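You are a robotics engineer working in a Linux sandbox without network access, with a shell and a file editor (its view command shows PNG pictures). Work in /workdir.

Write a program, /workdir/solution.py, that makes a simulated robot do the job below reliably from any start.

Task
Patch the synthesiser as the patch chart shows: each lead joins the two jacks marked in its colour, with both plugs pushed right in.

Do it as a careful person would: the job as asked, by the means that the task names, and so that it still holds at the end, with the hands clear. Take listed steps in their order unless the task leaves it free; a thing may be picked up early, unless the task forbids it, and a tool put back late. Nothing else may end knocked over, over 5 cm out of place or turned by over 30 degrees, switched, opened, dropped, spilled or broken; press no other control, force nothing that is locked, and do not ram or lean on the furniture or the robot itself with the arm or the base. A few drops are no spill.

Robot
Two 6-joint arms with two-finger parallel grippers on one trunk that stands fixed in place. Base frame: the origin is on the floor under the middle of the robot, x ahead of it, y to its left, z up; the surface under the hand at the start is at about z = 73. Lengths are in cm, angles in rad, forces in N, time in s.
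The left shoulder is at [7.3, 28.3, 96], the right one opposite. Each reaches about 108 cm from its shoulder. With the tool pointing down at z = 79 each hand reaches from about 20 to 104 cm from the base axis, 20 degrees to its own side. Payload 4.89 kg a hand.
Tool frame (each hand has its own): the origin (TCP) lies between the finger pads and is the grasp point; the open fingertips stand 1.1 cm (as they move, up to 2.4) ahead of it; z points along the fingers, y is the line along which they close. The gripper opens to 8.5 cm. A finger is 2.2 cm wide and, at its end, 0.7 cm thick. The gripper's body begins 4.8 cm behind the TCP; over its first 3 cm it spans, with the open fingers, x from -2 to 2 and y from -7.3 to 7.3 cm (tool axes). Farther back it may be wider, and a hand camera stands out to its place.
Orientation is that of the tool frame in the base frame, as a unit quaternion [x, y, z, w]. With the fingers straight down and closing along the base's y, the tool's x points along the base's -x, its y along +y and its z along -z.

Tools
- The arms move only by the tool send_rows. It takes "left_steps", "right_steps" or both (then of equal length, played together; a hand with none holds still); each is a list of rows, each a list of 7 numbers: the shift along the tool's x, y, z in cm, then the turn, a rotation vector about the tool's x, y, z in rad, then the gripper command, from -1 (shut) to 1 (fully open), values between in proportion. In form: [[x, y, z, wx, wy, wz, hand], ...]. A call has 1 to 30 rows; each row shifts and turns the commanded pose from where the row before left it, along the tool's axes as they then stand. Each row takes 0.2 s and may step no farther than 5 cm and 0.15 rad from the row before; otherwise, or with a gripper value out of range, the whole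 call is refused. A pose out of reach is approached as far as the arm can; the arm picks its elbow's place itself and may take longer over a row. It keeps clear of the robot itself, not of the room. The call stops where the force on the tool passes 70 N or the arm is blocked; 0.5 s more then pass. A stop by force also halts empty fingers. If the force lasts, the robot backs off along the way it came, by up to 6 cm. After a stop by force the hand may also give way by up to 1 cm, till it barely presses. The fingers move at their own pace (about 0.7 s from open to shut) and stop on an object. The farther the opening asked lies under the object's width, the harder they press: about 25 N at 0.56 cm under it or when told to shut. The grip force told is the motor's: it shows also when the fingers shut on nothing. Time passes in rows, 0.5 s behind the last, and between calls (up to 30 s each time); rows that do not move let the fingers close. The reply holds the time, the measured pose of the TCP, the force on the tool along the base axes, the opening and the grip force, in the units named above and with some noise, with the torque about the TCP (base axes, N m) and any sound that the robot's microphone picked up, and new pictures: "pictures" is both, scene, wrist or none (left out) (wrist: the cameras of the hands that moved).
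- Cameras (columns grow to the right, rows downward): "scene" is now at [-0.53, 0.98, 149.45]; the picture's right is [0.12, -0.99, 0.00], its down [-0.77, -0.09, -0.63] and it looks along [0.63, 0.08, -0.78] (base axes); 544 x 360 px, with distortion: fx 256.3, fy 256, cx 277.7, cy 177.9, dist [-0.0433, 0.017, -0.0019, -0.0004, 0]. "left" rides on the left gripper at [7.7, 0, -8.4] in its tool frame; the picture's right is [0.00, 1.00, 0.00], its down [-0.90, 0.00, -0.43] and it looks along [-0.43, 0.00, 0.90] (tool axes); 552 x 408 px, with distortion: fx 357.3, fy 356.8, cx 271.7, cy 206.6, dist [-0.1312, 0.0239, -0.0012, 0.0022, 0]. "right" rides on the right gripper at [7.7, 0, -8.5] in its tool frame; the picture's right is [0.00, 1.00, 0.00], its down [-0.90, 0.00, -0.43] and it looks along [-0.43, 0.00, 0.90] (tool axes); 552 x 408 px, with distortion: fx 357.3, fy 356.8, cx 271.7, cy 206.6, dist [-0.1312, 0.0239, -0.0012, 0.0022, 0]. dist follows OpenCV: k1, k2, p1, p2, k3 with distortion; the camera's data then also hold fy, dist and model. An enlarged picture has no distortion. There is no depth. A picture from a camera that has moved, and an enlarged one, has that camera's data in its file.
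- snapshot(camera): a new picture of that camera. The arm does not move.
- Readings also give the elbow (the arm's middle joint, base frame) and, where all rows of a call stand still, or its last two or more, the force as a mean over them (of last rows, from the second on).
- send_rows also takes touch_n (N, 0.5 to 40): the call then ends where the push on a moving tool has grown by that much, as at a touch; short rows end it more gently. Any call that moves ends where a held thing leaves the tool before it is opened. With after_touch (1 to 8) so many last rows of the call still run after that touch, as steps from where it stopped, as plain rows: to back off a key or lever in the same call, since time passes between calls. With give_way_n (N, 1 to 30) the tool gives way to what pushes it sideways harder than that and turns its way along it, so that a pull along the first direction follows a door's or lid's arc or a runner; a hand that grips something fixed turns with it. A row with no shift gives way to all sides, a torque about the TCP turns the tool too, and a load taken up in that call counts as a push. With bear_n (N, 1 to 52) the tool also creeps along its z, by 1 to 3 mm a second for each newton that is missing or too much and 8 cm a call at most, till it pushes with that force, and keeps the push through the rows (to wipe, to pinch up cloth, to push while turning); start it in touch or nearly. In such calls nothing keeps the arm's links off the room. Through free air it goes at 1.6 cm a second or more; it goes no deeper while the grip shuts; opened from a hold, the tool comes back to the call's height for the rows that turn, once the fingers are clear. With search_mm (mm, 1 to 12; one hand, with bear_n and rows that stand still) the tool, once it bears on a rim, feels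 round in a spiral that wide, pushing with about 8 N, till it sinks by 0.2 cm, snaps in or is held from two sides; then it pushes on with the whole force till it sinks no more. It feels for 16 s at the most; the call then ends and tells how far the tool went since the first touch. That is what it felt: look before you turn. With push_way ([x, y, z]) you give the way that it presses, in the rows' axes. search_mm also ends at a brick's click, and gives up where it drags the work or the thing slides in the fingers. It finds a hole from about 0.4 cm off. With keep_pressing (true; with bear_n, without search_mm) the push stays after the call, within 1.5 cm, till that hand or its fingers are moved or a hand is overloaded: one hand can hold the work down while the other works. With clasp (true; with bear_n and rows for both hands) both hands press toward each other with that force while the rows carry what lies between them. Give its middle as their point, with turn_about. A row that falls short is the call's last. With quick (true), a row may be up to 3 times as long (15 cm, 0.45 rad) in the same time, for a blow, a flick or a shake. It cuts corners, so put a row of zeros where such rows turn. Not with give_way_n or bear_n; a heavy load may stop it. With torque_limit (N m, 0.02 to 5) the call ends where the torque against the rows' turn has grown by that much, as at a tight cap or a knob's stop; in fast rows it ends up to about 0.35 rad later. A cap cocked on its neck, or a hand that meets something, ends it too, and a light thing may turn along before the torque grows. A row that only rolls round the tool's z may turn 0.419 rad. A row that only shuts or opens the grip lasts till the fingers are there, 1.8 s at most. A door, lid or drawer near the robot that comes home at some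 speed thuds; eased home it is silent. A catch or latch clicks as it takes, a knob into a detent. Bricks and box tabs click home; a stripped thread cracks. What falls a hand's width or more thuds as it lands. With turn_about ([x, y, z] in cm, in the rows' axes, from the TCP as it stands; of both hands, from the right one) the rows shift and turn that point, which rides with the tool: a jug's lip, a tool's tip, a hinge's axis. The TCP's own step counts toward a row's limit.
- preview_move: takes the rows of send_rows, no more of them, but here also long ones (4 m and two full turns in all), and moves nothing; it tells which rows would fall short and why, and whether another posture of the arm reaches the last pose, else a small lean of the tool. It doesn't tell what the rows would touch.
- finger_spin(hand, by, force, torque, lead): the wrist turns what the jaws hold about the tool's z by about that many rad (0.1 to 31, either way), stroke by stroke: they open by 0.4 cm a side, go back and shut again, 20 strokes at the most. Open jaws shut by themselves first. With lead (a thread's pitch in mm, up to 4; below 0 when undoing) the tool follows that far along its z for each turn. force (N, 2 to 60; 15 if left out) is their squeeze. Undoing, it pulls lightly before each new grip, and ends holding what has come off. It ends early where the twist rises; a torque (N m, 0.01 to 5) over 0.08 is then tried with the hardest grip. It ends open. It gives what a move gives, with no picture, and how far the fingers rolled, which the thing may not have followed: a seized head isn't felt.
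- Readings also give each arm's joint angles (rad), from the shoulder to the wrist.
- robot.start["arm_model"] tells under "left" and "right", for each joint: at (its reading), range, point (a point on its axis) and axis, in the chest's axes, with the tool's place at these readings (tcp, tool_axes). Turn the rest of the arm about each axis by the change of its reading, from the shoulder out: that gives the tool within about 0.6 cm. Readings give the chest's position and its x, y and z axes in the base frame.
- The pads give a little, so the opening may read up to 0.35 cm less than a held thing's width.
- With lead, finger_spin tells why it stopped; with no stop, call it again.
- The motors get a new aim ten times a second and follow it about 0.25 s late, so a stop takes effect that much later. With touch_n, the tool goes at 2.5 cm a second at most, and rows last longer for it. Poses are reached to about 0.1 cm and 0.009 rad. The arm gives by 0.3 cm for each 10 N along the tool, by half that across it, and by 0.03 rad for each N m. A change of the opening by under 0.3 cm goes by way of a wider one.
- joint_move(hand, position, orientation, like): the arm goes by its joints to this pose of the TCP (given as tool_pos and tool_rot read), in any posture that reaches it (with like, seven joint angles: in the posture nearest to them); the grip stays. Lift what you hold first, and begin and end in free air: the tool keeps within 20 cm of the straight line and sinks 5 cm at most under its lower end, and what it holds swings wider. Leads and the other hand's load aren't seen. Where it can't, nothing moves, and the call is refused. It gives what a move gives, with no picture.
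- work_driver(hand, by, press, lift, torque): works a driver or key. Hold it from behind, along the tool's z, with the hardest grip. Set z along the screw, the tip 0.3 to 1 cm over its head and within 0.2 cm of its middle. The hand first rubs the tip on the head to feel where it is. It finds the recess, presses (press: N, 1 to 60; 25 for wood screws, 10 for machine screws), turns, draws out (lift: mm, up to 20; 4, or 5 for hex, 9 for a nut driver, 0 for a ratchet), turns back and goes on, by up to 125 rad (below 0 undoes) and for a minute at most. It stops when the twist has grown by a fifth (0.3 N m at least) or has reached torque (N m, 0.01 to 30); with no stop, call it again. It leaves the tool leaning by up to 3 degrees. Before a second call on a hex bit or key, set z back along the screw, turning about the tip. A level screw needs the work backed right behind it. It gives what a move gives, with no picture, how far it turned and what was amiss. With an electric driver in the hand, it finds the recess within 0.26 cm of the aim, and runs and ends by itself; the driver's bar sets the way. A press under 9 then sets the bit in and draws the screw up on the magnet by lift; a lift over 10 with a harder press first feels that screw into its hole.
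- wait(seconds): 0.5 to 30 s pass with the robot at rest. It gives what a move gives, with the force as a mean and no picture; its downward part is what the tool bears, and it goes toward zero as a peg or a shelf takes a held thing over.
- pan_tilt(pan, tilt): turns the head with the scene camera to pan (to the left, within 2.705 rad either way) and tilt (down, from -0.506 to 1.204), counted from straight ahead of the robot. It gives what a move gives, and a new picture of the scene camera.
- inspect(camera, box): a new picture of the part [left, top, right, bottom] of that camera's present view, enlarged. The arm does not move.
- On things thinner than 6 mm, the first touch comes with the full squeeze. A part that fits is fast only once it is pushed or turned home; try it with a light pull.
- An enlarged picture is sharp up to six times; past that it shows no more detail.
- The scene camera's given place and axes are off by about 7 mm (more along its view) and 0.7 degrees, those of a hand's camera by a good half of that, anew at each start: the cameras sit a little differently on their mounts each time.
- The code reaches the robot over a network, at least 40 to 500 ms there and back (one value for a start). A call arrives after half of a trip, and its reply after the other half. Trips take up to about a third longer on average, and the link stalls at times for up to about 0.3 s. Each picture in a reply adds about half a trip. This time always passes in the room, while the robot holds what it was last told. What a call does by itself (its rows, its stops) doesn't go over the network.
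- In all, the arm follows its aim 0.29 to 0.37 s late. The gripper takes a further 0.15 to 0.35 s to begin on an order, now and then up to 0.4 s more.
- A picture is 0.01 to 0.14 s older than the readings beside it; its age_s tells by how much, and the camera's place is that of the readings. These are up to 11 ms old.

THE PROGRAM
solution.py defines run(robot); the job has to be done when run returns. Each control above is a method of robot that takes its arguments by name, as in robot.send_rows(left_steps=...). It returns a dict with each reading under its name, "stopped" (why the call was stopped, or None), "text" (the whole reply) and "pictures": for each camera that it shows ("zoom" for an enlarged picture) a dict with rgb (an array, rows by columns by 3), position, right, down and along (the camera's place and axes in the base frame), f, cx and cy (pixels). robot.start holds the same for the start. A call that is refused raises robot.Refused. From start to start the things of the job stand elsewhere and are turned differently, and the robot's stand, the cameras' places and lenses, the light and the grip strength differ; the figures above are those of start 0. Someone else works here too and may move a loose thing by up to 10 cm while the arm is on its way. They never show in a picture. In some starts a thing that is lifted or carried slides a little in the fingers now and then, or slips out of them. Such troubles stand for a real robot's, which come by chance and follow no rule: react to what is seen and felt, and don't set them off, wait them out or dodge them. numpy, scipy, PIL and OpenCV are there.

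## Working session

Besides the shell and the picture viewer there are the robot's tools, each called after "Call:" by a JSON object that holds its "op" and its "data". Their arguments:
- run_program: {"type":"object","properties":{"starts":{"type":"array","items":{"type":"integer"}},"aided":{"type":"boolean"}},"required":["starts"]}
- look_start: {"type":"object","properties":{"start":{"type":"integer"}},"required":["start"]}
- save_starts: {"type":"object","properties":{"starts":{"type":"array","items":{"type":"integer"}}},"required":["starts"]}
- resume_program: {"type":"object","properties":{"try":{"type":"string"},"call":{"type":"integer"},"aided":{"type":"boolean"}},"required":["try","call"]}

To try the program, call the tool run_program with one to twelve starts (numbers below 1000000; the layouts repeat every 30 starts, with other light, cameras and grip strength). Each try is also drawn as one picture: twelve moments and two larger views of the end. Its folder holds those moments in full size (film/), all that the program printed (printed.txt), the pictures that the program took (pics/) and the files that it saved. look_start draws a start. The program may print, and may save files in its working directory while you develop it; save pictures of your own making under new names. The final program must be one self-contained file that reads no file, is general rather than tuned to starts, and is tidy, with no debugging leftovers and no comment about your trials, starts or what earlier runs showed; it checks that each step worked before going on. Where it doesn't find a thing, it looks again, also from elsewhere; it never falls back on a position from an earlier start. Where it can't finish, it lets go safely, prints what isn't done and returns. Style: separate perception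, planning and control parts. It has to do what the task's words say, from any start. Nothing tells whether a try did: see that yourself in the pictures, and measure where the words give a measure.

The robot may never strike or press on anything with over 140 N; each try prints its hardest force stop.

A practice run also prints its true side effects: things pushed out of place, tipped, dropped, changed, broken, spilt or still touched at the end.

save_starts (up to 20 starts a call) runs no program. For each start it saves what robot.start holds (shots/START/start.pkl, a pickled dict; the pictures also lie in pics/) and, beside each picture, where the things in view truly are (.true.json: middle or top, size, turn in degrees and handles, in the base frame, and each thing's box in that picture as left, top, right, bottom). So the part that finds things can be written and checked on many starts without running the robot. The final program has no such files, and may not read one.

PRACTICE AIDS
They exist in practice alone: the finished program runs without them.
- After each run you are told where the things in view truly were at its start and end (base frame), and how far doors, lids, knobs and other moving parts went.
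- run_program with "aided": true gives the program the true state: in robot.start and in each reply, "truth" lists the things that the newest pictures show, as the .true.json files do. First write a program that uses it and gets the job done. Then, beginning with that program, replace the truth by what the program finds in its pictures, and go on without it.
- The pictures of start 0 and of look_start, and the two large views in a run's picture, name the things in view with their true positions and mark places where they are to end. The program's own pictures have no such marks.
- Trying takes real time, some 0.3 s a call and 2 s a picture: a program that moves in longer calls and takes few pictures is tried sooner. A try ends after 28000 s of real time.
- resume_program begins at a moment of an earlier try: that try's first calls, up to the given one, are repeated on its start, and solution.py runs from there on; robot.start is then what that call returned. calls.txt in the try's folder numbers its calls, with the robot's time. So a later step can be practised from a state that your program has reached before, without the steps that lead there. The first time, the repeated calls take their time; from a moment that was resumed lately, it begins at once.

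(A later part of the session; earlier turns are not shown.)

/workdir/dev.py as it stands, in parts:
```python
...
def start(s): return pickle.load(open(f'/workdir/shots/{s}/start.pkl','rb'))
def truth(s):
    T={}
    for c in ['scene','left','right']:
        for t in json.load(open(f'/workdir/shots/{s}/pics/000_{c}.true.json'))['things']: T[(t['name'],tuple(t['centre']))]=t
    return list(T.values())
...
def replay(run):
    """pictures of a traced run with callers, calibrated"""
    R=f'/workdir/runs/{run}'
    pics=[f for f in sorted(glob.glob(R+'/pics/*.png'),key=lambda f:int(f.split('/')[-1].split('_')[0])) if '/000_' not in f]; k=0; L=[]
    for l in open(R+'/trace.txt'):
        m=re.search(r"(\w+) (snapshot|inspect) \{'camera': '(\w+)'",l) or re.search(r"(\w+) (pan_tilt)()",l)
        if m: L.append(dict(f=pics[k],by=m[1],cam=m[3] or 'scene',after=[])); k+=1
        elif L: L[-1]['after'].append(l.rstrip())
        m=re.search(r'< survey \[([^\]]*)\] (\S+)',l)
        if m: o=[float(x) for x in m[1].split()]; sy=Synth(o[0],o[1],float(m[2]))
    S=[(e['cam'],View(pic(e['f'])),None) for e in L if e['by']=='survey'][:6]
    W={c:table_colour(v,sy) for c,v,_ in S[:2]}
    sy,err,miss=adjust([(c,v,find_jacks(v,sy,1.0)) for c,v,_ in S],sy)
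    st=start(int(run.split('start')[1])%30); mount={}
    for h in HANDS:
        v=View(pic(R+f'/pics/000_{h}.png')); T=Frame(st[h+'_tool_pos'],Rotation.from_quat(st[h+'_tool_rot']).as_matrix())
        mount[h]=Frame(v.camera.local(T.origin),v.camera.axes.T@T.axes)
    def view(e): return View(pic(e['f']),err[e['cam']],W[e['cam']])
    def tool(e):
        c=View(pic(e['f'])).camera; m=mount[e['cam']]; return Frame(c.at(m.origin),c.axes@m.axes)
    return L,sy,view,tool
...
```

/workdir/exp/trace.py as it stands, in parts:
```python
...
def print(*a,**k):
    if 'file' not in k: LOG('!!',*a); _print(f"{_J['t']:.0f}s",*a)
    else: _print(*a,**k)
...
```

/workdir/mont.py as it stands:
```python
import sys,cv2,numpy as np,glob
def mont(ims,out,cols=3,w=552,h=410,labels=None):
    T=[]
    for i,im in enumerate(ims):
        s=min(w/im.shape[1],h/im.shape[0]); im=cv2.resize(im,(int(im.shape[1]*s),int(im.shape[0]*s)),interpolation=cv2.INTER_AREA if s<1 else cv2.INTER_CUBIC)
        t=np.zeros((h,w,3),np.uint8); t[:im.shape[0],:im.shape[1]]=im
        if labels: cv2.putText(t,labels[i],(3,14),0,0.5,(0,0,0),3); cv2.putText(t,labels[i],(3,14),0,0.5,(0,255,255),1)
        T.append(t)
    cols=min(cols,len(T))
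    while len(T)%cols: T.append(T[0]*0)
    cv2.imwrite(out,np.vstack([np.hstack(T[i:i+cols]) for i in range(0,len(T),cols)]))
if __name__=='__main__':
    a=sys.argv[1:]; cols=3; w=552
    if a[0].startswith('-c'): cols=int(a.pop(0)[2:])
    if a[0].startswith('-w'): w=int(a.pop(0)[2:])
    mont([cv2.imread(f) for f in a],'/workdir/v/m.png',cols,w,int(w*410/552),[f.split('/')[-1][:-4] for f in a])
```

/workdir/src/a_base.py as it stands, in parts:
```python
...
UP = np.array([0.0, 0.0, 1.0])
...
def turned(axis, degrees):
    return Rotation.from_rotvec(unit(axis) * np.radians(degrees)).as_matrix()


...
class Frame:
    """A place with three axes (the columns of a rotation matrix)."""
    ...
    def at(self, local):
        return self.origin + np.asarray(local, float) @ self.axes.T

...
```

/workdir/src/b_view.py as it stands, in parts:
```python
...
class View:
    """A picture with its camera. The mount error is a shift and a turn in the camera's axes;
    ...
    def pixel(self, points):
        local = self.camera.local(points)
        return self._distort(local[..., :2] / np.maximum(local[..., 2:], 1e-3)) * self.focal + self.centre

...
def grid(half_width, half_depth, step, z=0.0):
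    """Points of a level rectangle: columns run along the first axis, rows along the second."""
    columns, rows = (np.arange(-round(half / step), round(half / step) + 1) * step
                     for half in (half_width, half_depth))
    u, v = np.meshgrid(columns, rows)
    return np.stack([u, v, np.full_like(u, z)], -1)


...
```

```bash
cd /workdir; for s in 54 55; do echo == $s; n=$(grep -n "pick_up purple" runs/026_start$s/trace.txt | head -1 | cut -d: -f1); sed -n "$n,$((n+32))p" runs/026_start$s/trace.txt | cut -c1-230; done; cat t17.py
```

```text
== 54
[142  232.8] > pick_up purple
[143  236.7]    stand_by 15 L [50.05, 23.75, 105.45] F[-0.4, 0.3, 0.1] g1.7 R [50.71, -18.14, 105.6] F[-0.2, 0.1, 0.5] g1.67 
[144  236.7]    views_of_table snapshot {'camera': 'right'}
[144  236.7] track True 0.19 [56.95  2.93 77.99] 0.77
[144  236.7] fit lying_plugs 1 purple [ 41.49 -36.45  73.48] [-0.97 -0.25 -0.  ] moved [ 0.16 -0.    0.  ] ag 0.995 err [ 0.05  0.03 -0.02] tilt 90.0/89
[144  236.7] grasp purple right None 0.0 [ 38.86 -14.73  -2.58] z [ 0.  0. -1.] 2.4 -1.92
[145  240.7]    pick_up 12 L [49.97, 23.79, 105.59] F[-0.2, 0.6, 0.0] g2.38 R [42.72, -36.35, 80.26] F[0.2, 1.1, -0.3] g2.36 
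[146  240.7]    refine_grasp inspect {'camera': 'right', 'box': [197, 132, 362, 296]}
[146  240.7] fit resting_plug 1 purple [ 41.46 -36.53  73.44] [-0.96 -0.26 -0.  ] moved [ 0.12  0.1  -0.04] ag 0.989 err [ 0.02 -0.04 -0.06] tilt 89.9/89
[147  242.4]    pick_up 3 R [42.82, -36.06, 77.02] F[-0.3, -0.2, -0.1] g2.36 
[148  245.0]    pick_up 7 R [42.63, -36.17, 75.4] F[0.4, 0.0, 0.3] g2.36 stopped in row 7 (right hand): TOUCH
[149  246.4]    pick_up 1 R [42.64, -36.17, 75.43] F[-0.3, 0.5, 0.3] g0.99 
[149  246.4] > lift_off purple
[150  247.7]    lift_off 2 R [42.76, -36.2, 78.45] F[0.3, -0.4, -0.2] g0.97 
[151  254.5]    lift_off 30 R [45.59, -34.16, 92.84] F[-0.7, 0.1, -0.8] g0.97 
[152  261.1]    lift_off 29 R [48.41, -32.22, 106.67] F[-0.2, -0.1, -0.9] g0.97 
[152  261.1] > take_loose_plug purple left
[153  263.9]    hang_lead 10 R [53.68, -27.94, 119.01] F[0.3, -0.2, 0.0] g0.97 
[154  267.4]    find_loose_plug 13 L [47.24, -18.97, 96.76] F[0.1, 0.2, 0.4] g8.51 
[155  267.4]    find_loose_plug snapshot {'camera': 'left'}
[156  267.4]    see_closely inspect {'camera': 'left', 'box': [233, 145, 358, 271]}
[156  267.4] fit see_closely 1 purple [ 58.58 -20.09  88.27] [-0.1   0.13 -0.99] moved [ 0.53 -0.05 -0.27] ag 0.994 err [ 1.99 -0.33 -0.85] tilt 9.5/13
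[157  269.5]    watch_till_still wait {'seconds': 0.7}
[158  269.5]    see_closely inspect {'camera': 'left', 'box': [232, 145, 360, 273]}
[158  269.5] fit see_closely 1 purple [ 58.51 -20.08  88.29] [-0.1   0.13 -0.99] moved [ 0.96 -0.16 -0.34] ag 0.995 err [ 1.93 -0.32 -0.82] tilt 9.5/13
[159  271.5]    see_loose_plug 4 L [51.96, -14.04, 93.23] F[0.0, -0.1, -0.4] g8.51 
[160  271.5]    see_closely inspect {'camera': 'left', 'box': [182, 151, 380, 349]}
[160  271.5] fit see_closely 1 purple [ 56.97 -20.26  88.98] [-0.06  0.03 -1.  ] moved [ 0.11 -0.12 -0.07] ag 0.999 err [ 0.34 -0.4  -0.12] tilt 3.7/13
[160  271.5] fit see_loose_plug 2 purple [ 56.53 -19.79  89.09] [-0.15  0.13 -0.98] moved [ 0.05 -0.05 -0.02] ag 0.976 0.997 err [-0.01 -0.03 -0.03] tilt 11.5/13
[161  273.2]    take_loose_plug 2 L [50.52, -13.75, 94.0] F[0.0, -0.3, 0.2] g6.01 
[162  275.3]    take_loose_plug 6 L [56.08, -19.39, 92.36] F[0.0, 0.1, 0.1] g6.01 
[163  276.3]    settle 1 L [56.09, -19.22, 92.45] F[-0.3, 0.4, -0.1] g6.01 
[164  277.3]    settle 1 L [56.07, -19.34, 92.35] F[-0.2, 0.0, -0.7] g6.01 
== 55
[160  251.4] > pick_up purple
[161  255.2]    stand_by 15 L [57.31, 19.32, 105.72] F[0.2, 0.5, -1.0] g1.67 R [57.21, -22.99, 105.9] F[0.1, -0.2, 0.4] g1.67 
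[162  255.2]    views_of_table snapshot {'camera': 'right'}
[162  255.2] track True 0.06 [64.07 -1.79 77.98] 0.24
[162  255.2] fit lying_plugs 1 purple [ 50.28 -39.21  73.48] [-0.99 -0.15 -0.  ] moved [0.13 0.09 0.  ] ag 0.994 err [-0.14  0.16 -0.02] tilt 89.9/89
[162  255.2] grasp purple right None 0.0 [ 37.17 -12.66  -2.57] z [ 0.  0. -1.] 2.4 -1.96
[163  258.9]    pick_up 11 L [57.52, 19.09, 105.38] F[0.7, 0.8, 0.8] g2.4 R [52.01, -38.98, 80.23] F[0.5, -0.3, -0.1] g2.37 
[164  258.9]    refine_grasp inspect {'camera': 'right', 'box': [185, 117, 358, 290]}
[164  258.9] fit resting_plug 1 purple [ 50.4  -39.29  73.44] [-0.99 -0.16 -0.  ] moved [ 0.12  0.1  -0.04] ag 0.988 err [-0.02  0.09 -0.06] tilt 90.0/89
[165  260.7]    pick_up 3 R [51.52, -39.08, 76.88] F[0.2, -0.3, -0.6] g2.36 
[166  262.6]    pick_up 6 R [51.69, -39.13, 75.45] F[0.2, -0.1, -0.3] g2.36 
[167  264.0]    pick_up 1 R [51.69, -39.12, 75.45] F[0.6, -0.1, -0.1] g0.98 
[167  264.0] > lift_off purple
[168  265.3]    lift_off 2 R [51.56, -39.2, 78.4] F[-0.1, 0.6, -0.5] g0.98 
[169  272.0]    lift_off 30 R [53.82, -37.53, 92.69] F[-0.1, 0.0, -0.9] g0.98 
[170  278.6]    lift_off 29 R [55.96, -36.12, 106.68] F[-0.8, 0.2, -0.1] g0.98 
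[170  278.6] > take_loose_plug purple left
[171  281.6]    hang_lead 11 R [60.46, -32.55, 118.79] F[-0.6, 0.5, -1.1] g0.98 
[172  285.0]    find_loose_plug 13 L [53.99, -23.92, 96.96] F[-0.8, 0.0, -0.2] g8.52 
[173  285.0]    find_loose_plug snapshot {'camera': 'left'}
[174  287.2]    find_loose_plug 5 L [54.1, -23.92, 104.67] F[0.9, -0.2, 0.8] g8.52 
[175  287.2]    find_loose_plug snapshot {'camera': 'left'}
[175  287.2] !! purple lead: the hanging plug is not in sight
[176  288.7]    attempt wait {'seconds': 0.5}
[176  288.7] > take_loose_plug purple left
[177  291.5]    hang_lead 10 R [65.46, -34.92, 118.91] F[0.4, -0.6, -0.8] g1.02 
[178  293.3]    find_loose_plug 5 L [54.19, -24.05, 96.83] F[0.2, 0.7, 0.5] g8.52 
[179  293.3]    find_loose_plug snapshot {'camera': 'left'}
[180  295.4]    find_loose_plug 5 L [54.34, -23.83, 105.13] F[0.2, 0.5, 0.4] g8.52 
[181  295.4]    find_loose_plug snapshot {'camera': 'left'}
[181  295.4] !! purple lead: the hanging plug is not in sight
[182  297.0]    attempt wait {'seconds': 0.5}
[182  297.0] > take_loose_plug purple left
from dev import *
import subprocess
fs=[]
for run in ('020_start1','020_start5'):
    L,sy,view,tool=replay(run); last=None
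    for i,e in enumerate(L):
        m=[a for a in e['after'] if '!!' in a and ('not agree' in a or 'hanging plug is' in a)]
        if m:
            t=float(m[0][1:].split(']')[0].split()[1])
            if last is None or t-last>60:
                j=max(k for k in range(i+1) if L[k]['by']=='find_loose_plug')
                fs+=[L[j]['f'],e['f']]; print(run,m[0],L[j]['f'][-14:],e['f'][-14:],[a[14:160] for a in e['after'] if 'fit' in a][-1:])
            last=t
subprocess.run(['python3','mont.py','-c6','-w230']+fs[:24])
```

```bash
cd /workdir; cat > t20.py <<'E'
from dev import *
import subprocess
fs=[]
for run,t0 in (('026_start54',144),('026_start55',162)):
    L,sy,view,tool=replay(run)
    i=[k for k,e in enumerate(L) if any('grasp purple' in a for a in e['after'])][0]
    fs+=[L[i+k]['f'] for k in (0,1,2)]
    print(run,i,[L[i+k]['f'] for k in (0,1,2)])
subprocess.run(['python3','mont.py','-c3','-w500']+fs)
E
python3 t20.py; ls runs/026_start54/film runs/026_start55/film
```

```text
026_start54 49 ['/workdir/runs/026_start54/pics/173_right.png', '/workdir/runs/026_start54/pics/175_zoom.png', '/workdir/runs/026_start54/pics/185_left.png']
026_start55 52 ['/workdir/runs/026_start55/pics/193_right.png', '/workdir/runs/026_start55/pics/195_zoom.png', '/workdir/runs/026_start55/pics/206_left.png']
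runs/026_start54/film:
00_0s.png
01_39s.png
02_92s.png
03_153s.png
04_254s.png
05_400s.png
06_559s.png
07_728s.png
08_896s.png
09_1108s.png
10_1370s.png
11_1684s.png

runs/026_start55/film:
00_0s.png
01_45s.png
02_114s.png
03_189s.png
04_369s.png
05_568s.png
06_783s.png
07_968s.png
08_1323s.png
09_1630s.png
10_2115s.png
11_2233s.png
```

View /workdir/v/m.png

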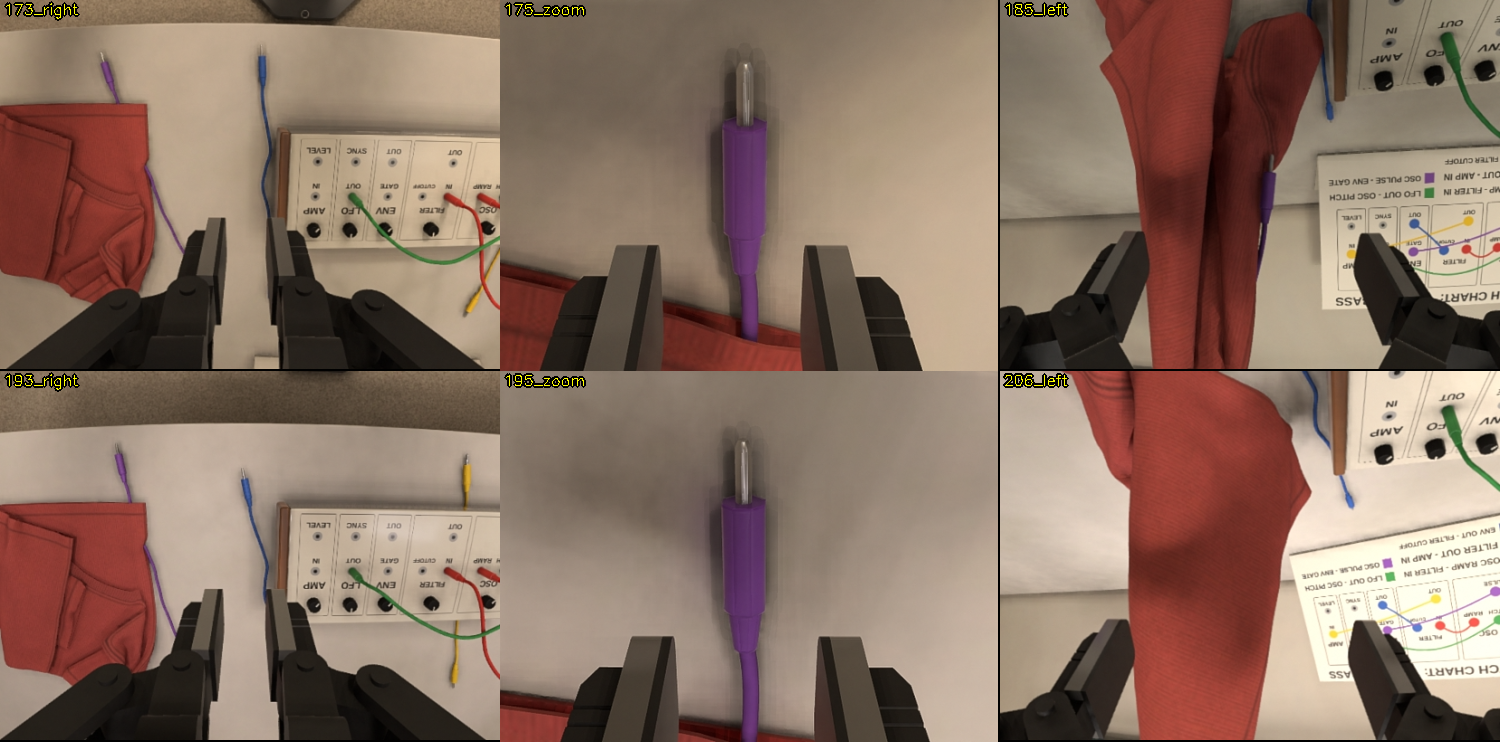

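```bash
cd /workdir; python3 - <<'E'
import cv2,numpy as np
ims=[]
for f in ['026_start54/film/04_254s.png','026_start54/film/05_400s.png','026_start55/film/04_369s.png','026_start55/film/05_568s.png']:
    im=cv2.imread('runs/'+f); print(im.shape); h,w=im.shape[:2]
    ims.append(cv2.resize(im[0:int(h*.65),int(w*.45):int(w*.9)],(700,670),interpolation=cv2.INTER_CUBIC))
cv2.imwrite('v/m.png',np.vstack([np.hstack(ims[:2]),np.hstack(ims[2:])]))
E
cat > t21.py <<'E'
from dev import *
tiles=[]
for s in range(30):
    st=start(s); T=truth(s)
    best=None
    v=View(st['pictures']['scene'])
    sh=[t for t in T if 'red t-shirt' in t['name'] or 'red shirt' in t['name']]
    c=np.array(sh[0]['centre']) if sh else None
    g=[t['centre'] for t in T if t['name'] in('purple patch lead','green patch lead','blue patch lead')]
    m=np.mean(g,0) if g else np.array([65,-25,73])
    pts=Frame([m[0],m[1]-10,73.3],turned(UP,-90)).at(grid(28,24,0.2))[::-1]
    px=v.pixel(pts).astype(np.float32)
    im=cv2.remap(np.ascontiguousarray(v.rgb[:,:,::-1]),px[...,0],px[...,1],cv2.INTER_CUBIC)
    cv2.putText(im,str(s),(4,18),0,0.6,(0,255,255),2); tiles.append(im)
    print(s,c,sh[0].get('size') if sh else '')
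cv2.imwrite('v/all.png',np.vstack([np.hstack(tiles[i:i+6]) for i in range(0,30,6)]))
E
python3 t21.py; ls runs | grep 013 | head -40; ls runs/013_start0
```

```text
(400, 640, 3)
(400, 640, 3)
(400, 640, 3)
(400, 640, 3)
0 None 
1 None 
2 None 
3 None 
4 None 
5 None 
6 [ 68.9 -44.7  74. ] None
7 [ 73.9 -39.7  74. ] None
8 None 
9 None 
10 None 
11 [ 68.9 -39.7  74. ] None
12 None 
13 None 
14 None 
15 None 
16 None 
17 None 
18 None 
19 None 
20 [ 58.9 -44.7  74. ] None
21 None 
22 None 
23 None 
24 None 
25 None 
26 [ 73.9 -49.7  74. ] None
27 None 
28 None 
29 [ 73.9 -39.7  74. ] None
013_start1
013_start11
013_start14
013_start4ls: cannot access 'runs/013_start0': No such file or directory
```

View /workdir/v/m.png

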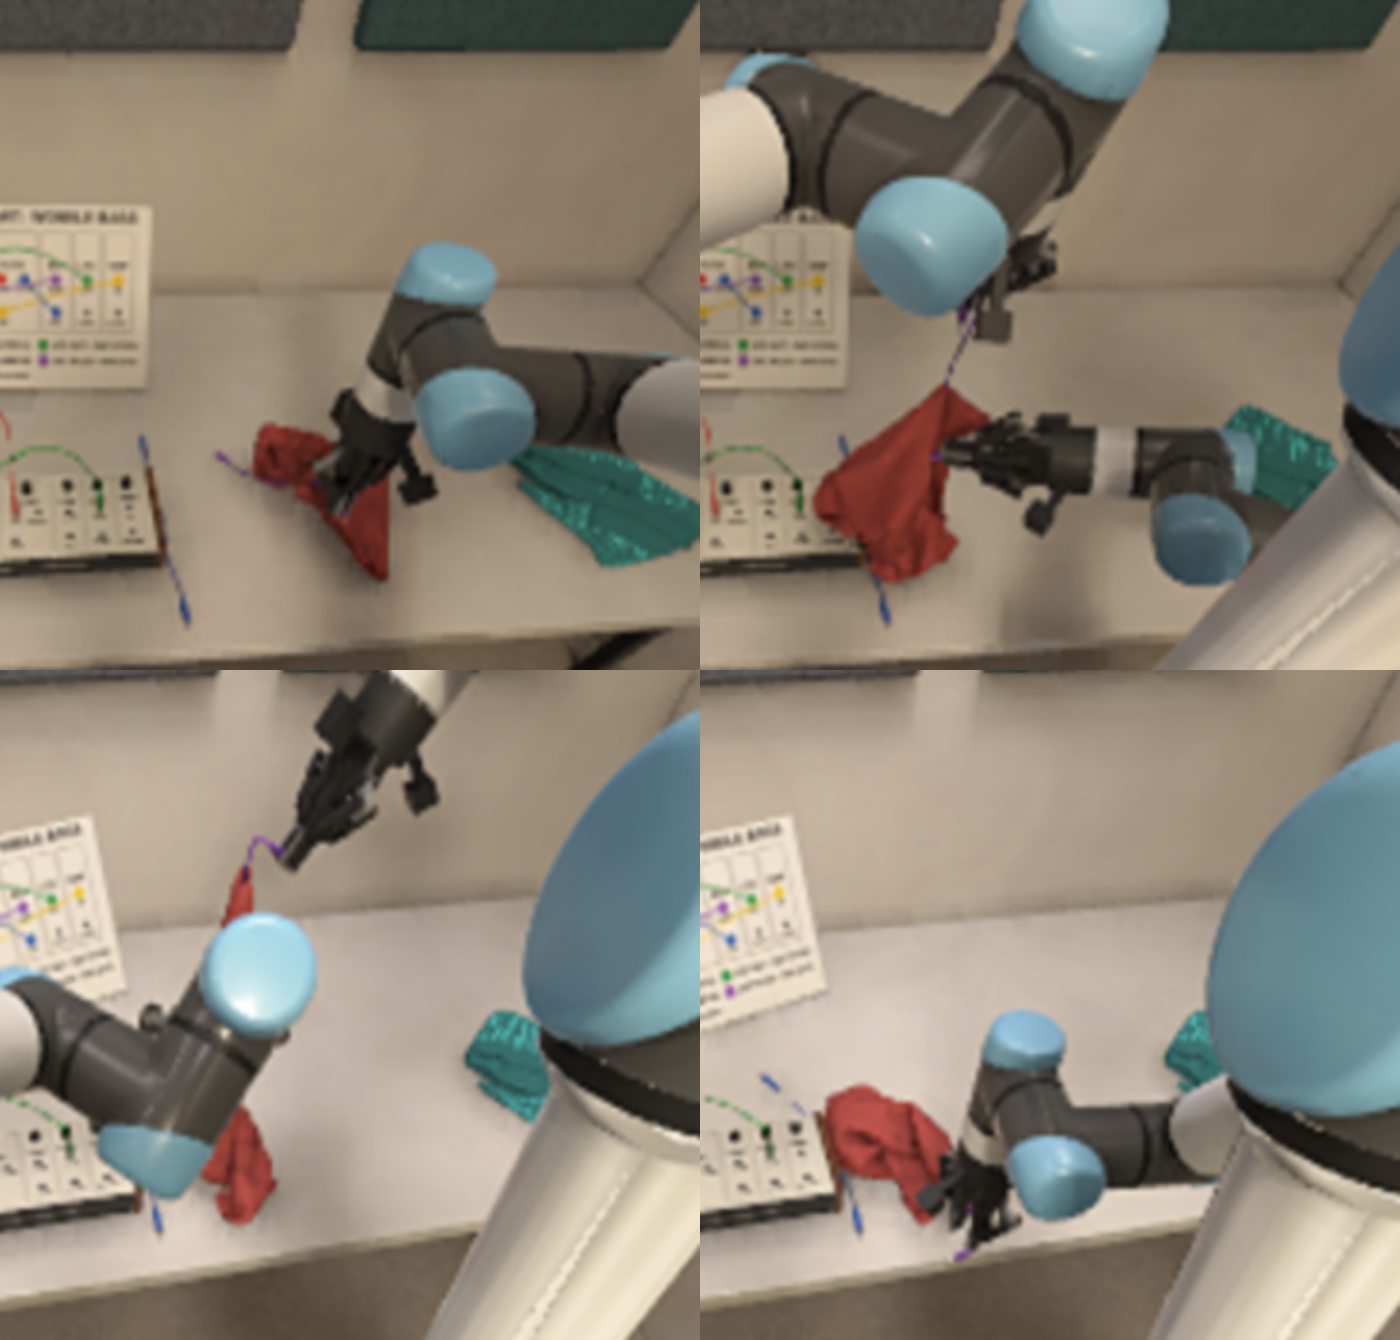

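View /workdir/v/all.png

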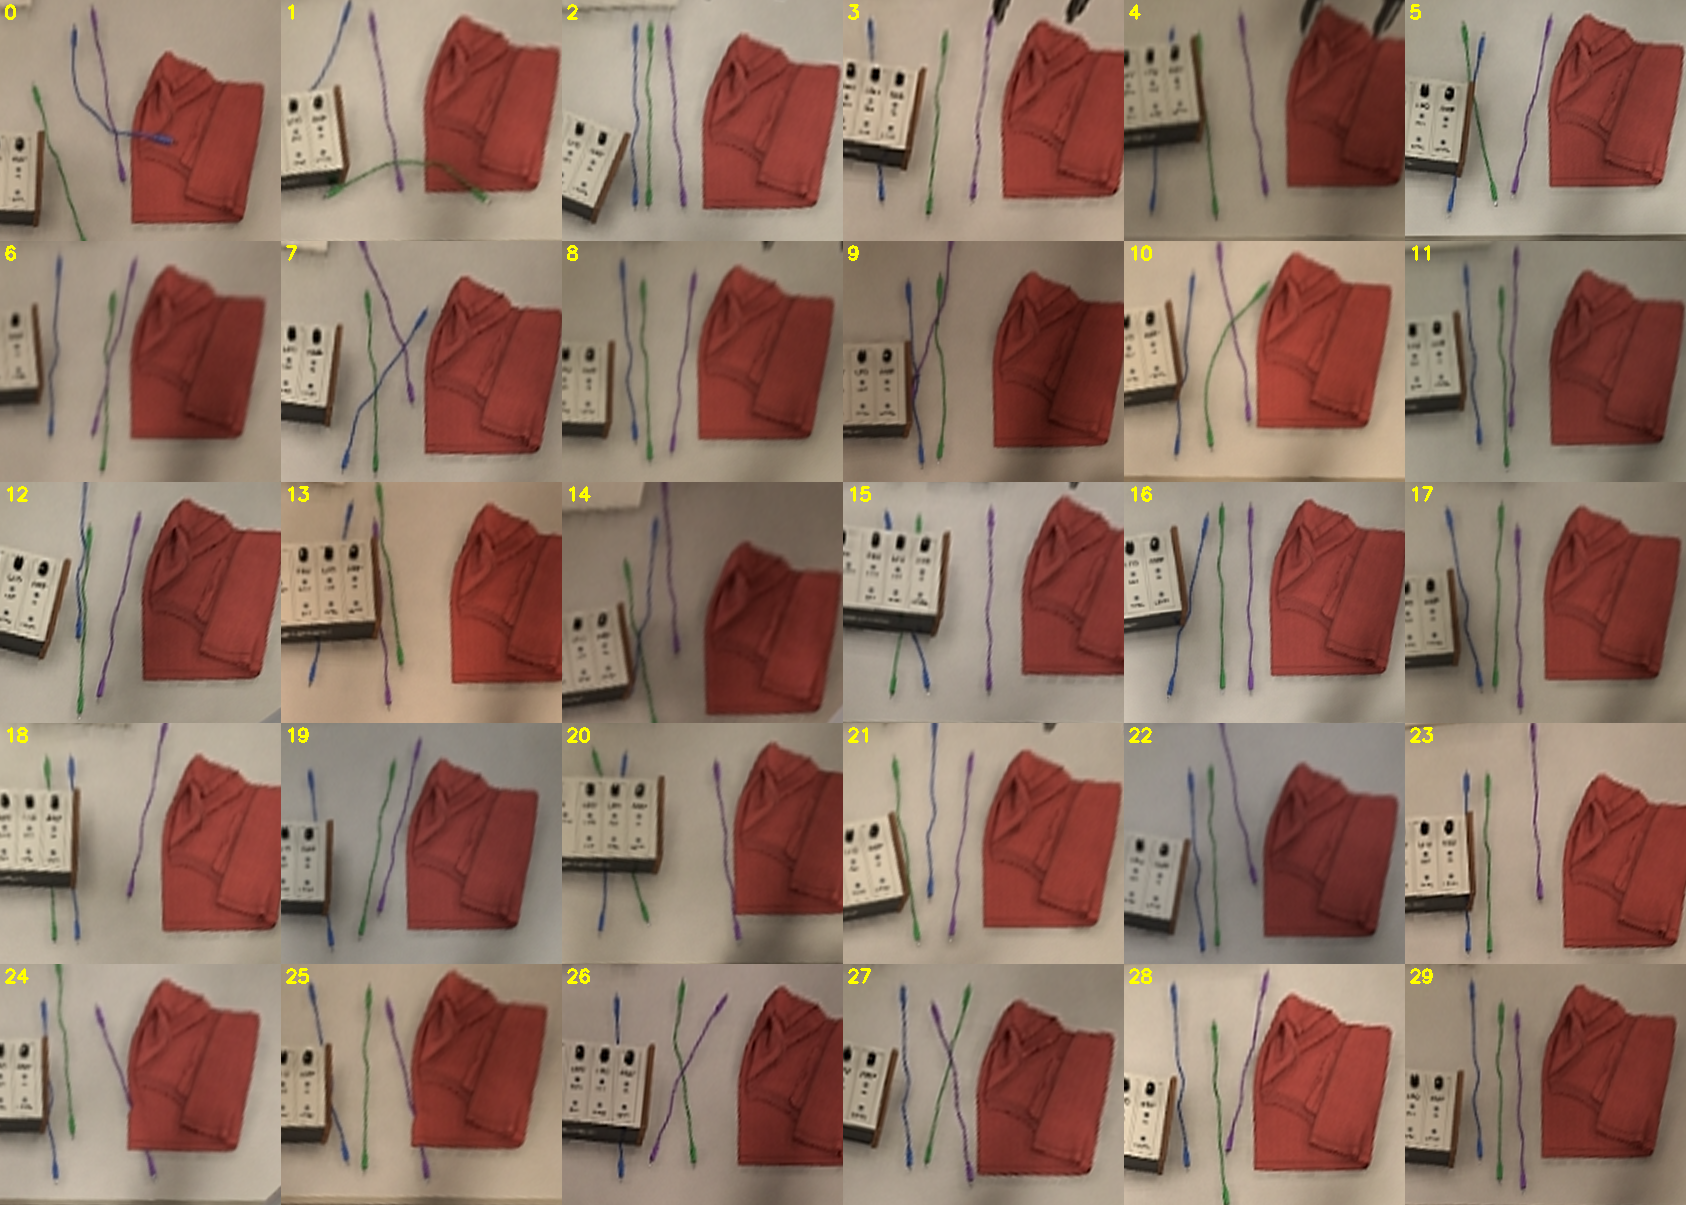

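```bash
cd /workdir; for d in runs/*; do if [ -f $d/trace.txt ]; then echo -n "$(basename $d):$(grep -c '> push_home' $d/trace.txt) "; fi; done; echo
```

```text
014_start0:0 014_start11:0 014_start18:0 015_start0:1 015_start11:1 015_start18:2 020_start0:10 020_start1:6 020_start11:10 020_start14:10 020_start18:10 020_start5:6 023_start1:0 023_start17:0 023_start19:0 023_start2:0 023_start3:0 023_start5:0 023_start6:0 023_start9:0 024_start1:10 024_start17:10 024_start19:10 024_start2:10 024_start3:10 024_start5:11 024_start6:10 024_start9:10 025_start34:10 025_start37:10 025_start38:10 025_start40:10 025_start42:11 025_start43:10 025_start45:10 025_start46:10 025_start50:10 025_start51:10 025_start52:10 025_start53:12 026_start41:10 026_start48:11 026_start54:9 026_start55:6 026_start56:10 026_start57:9 026_start58:10 026_start59:10 
```

```bash
cd /workdir; python3 - <<'E'
import cv2,numpy as np
def crop(f,x0,y0,x1,y1):
    im=cv2.imread('runs/'+f); h,w=im.shape[:2]; print(im.shape)
    c=im[int(y0*h):int(y1*h),int(x0*w):int(x1*w)].astype(np.float32)
    c=(255*(c/255)**0.7).astype(np.uint8)
    return cv2.resize(c,(750,500),interpolation=cv2.INTER_CUBIC)
a=[crop('026_start54/pics/175_zoom.png',.3,.73,.7,1),crop('026_start55/pics/195_zoom.png',.0,.73,.7,1),crop('026_start54/pics/173_right.png',.05,.2,.45,.56),crop('026_start55/pics/193_right.png',.05,.25,.45,.61)]
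cv2.imwrite('v/m.png',np.vstack([np.hstack(a[:2]),np.hstack(a[2:])]))
E
cat mont.py; cat exp/two.py | head -30; cat dry.py; python3 -c "
import json
print(json.load(open('/workdir/shots/6/pics/000_scene.true.json'))['things'])" | tr '}' '\n' | grep -i shirt
```

```text
(411, 552, 3)
(411, 552, 3)
(408, 552, 3)
(408, 552, 3)
import sys,cv2,numpy as np,glob
def mont(ims,out,cols=3,w=552,h=410,labels=None):
    T=[]
    for i,im in enumerate(ims):
        s=min(w/im.shape[1],h/im.shape[0]); im=cv2.resize(im,(int(im.shape[1]*s),int(im.shape[0]*s)),interpolation=cv2.INTER_AREA if s<1 else cv2.INTER_CUBIC)
        t=np.zeros((h,w,3),np.uint8); t[:im.shape[0],:im.shape[1]]=im
        if labels: cv2.putText(t,labels[i],(3,14),0,0.5,(0,0,0),3); cv2.putText(t,labels[i],(3,14),0,0.5,(0,255,255),1)
        T.append(t)
    cols=min(cols,len(T))
    while len(T)%cols: T.append(T[0]*0)
    cv2.imwrite(out,np.vstack([np.hstack(T[i:i+cols]) for i in range(0,len(T),cols)]))
if __name__=='__main__':
    a=sys.argv[1:]; cols=3; w=552
    if a[0].startswith('-c'): cols=int(a.pop(0)[2:])
    if a[0].startswith('-w'): w=int(a.pop(0)[2:])
    mont([cv2.imread(f) for f in a],'/workdir/v/m.png',cols,w,int(w*410/552),[f.split('/')[-1][:-4] for f in a])
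_po=plan_order
def plan_order(p): return _po(p)[:2]
MOST_TROUBLES=3
from dev import *
import dev
import inspect, collections, multiprocessing as mp
class Fake:
    Refused=ValueError
    def __init__(s,st):
        s.start=st; s.P={h:Frame(st[h+'_tool_pos'],Rotation.from_quat(st[h+'_tool_rot']).as_matrix()) for h in HANDS}; s.g={h:8.5 for h in HANDS}; s.log=collections.defaultdict(lambda:99); s.job=None; s.t=0; s.notes=[]
    def rep(s):
        r={'stopped':None}
        for h in HANDS: r.update({h+'_tool_pos':s.P[h].origin,h+'_tool_rot':Rotation.from_matrix(s.P[h].axes).as_quat(),h+'_finger_gap':s.g[h]})
        return r
    def wait(s,seconds): return s.rep()
    def send_rows(s,**k):
        st=[x.function for x in inspect.stack(0)[1:7] if x.function not in('_send','move','set_opening','settle')]; who=st[0]
        n=max(len(k.get(h+'_steps',[])) for h in HANDS); s.t+=0.2*n+1
        for i in range(n):
            for h in HANDS:
                if h+'_steps' in k:
                    r=k[h+'_steps'][i]; p=s.P[h]; assert np.linalg.norm(r[:3])<=5 and np.linalg.norm(r[3:6])<=0.15,(who,r)
                    s.P[h]=Frame(p.at(r[:3]),p.axes@Rotation.from_rotvec(r[3:6]).as_matrix()); s.g[h]=(r[6]+1)/2*8.5 or (1.2 if 'cheek' in who or (s.g[h]==1.2) else 0.96)
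            if i%2==0 or i==n-1:
                rm=room_in(s.P); s.log[who]=min(s.log[who],rm)
                if rm<1.5 and len(sys.argv)>2: sys.stdout.write(f"{who} {i}/{n} {rm:.1f} "+str([(s.P[h].origin.round(),s.P[h].axes[:,2].round(1),round(Arm(h,s.P[h]).room,1)) for h in HANDS]).replace('array','').replace('np.float64','')+'\n')
                J=s.job
                if J.seated and who not in('plug_in','enter','push_home','leave_plug','grip_cheek','leave_cheek','set_down'):
                    S=Surroundings(J.synth,J.bench.chart,True)
                    for h in HANDS:
                        A=Arm(h,s.P[h],s.g[h])
                        if J.arms.holds_barrel(h) and h in J.in_hand: A.end=np.vstack([A.end,[*s.P[h].at(J.in_hand[h].tip),0.2]])
                        s.log['clear '+who]=min(s.log['clear '+who],S.clearance(A)+3)
                if len(J.holders())==2 and all(J.arms.holds_barrel(h) and h in J.in_hand for h in HANDS):
                    d=np.linalg.norm(np.subtract(*[s.P[h].at(J.in_hand[h].along(-4)) for h in HANDS])); s.log['slack '+who]=min(s.log['slack '+who],28-d+3)
        return s.rep()
def one(s,tilt=0):
    sy=Synth(*pickle.load(open('synths.pkl','rb'))[s]); F=Fake(start(s)); J=Job(F); F.job=J; B=J.bench; rng=np.random.default_rng(s)
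    B.synth=sy; B.chart=Frame(sy.at([0,42.3,11.45]),sy.axes@turned([1,0,0],60))
    T=truth(s)
    def plugs(view,c,*a):
        L=[t for t in T if t['name']==c+' patch lead'][0]; out=[]
        for t in T:
            if t['name']==c+' patch plug':
                k=np.array(L['corners']); ax=level(t['centre']-k[np.argmin(np.linalg.norm(k-t['centre'],axis=1))]); p=Plug(np.r_[t['centre'][:2],73.48]+1.1*ax,ax)
                if not np.all(np.abs(sy.local(p.middle)[:2])<CASE_HALF) and not any(np.linalg.norm(q.shoulder-p.shoulder)<1 for q in out): out.append(p)
        return out
    def entries(view,c,sy):
        k=np.array([t for t in T if t['name']==c+' patch lead'][0]['corners']); P=sy.local(np.linspace(k[0],k[2],50)); return P[np.all(np.abs(P[:,:2])<CASE_HALF,1)]
    vars(dev).update(lying_plugs=plugs,entries_under=entries)
    class NV:
        def coloured(s,but): return 0
        def resample(s,a,b): return np.zeros(3),0
    B.patch={'red':['OSC RAMP','FILTER IN'],'green':['OSC PITCH','LFO OUT'],'purple':['ENV GATE','OSC PULSE'],'blue':['FILTER CUTOFF','ENV OUT'],'yellow':['AMP IN','FILTER OUT']}
    def sv():
        B.step_aside()
        for f in (overview_pose,front_pose,end_pose): J.arms.move({h:f(sy,h) for h in HANDS})
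    B.survey=sv; B.track=lambda *a:0
    def vt(c):
        B.stand_by(); h='left' if c in('red','yellow') else 'right'
        yield NV(),np.r_[on_side(sy,h,21,2,0)[:2],TABLE_Z+BARREL_RADIUS]
    B.views_of_table=vt; B._shows_in=lambda *a:True
    def rg(c,g): F.notes.append(f'{c[0]}:{g.hand[0]}{g.lift:.0f}'); return g
    J.refine_grasp=rg
    def see(c,h):
        J.arms.opening[h]=8.5
        H=OTHER[h]; mid=J.spot
        for p in peering_poses(sy,h,mid): J.arms.move({h:p})
        ax=turned(UP,rng.uniform(0,360))@turned([1,0,0],rng.uniform(0.5,1)*tilt)@-UP
        return Plug(mid+4.2*UP+5.5*ax,ax)
    J.see_loose_plug=see; J.measure=lambda c,h,j:sy.jack(j); J.height_in=lambda *a:0.0
    out=[]
    vars(dev)["print"]=lambda *a:out.append(a[0])
    J.run(); del vars(dev)["print"]
    spots=[sy.local(hanging_spot(sy,h))[1].round() for h in HANDS]
    return f"{s:2d} x{sy.origin[0]:.0f} t{F.t:.0f} spots {spots[0]:.0f} {spots[1]:.0f} {' '.join(F.notes)} | "+', '.join(f'{k} {v:.1f}' for k,v in F.log.items() if v<3)+' | '+'; '.join(f'{n}x {m}' for m,n in collections.Counter(out).items())
if __name__=='__main__':
    tilt=float(sys.argv[1]); ss=[int(x) for x in sys.argv[2:]] or range(30)
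    with mp.Pool(2) as P:
        for r in P.starmap(one,[(s,tilt) for s in ss]): print(r)
, {'name': 'red t-shirt', 'centre': [68.9, -44.7, 74.0], 'corners': [[51.6, -53.0, 73.4], [77.4, -56.5, 74.3], [82.1, -35.9, 74.8], [51.4, -31.3, 73.2]], 'top_z': 77.8, 'box': [343, 144, 402, 198]
```

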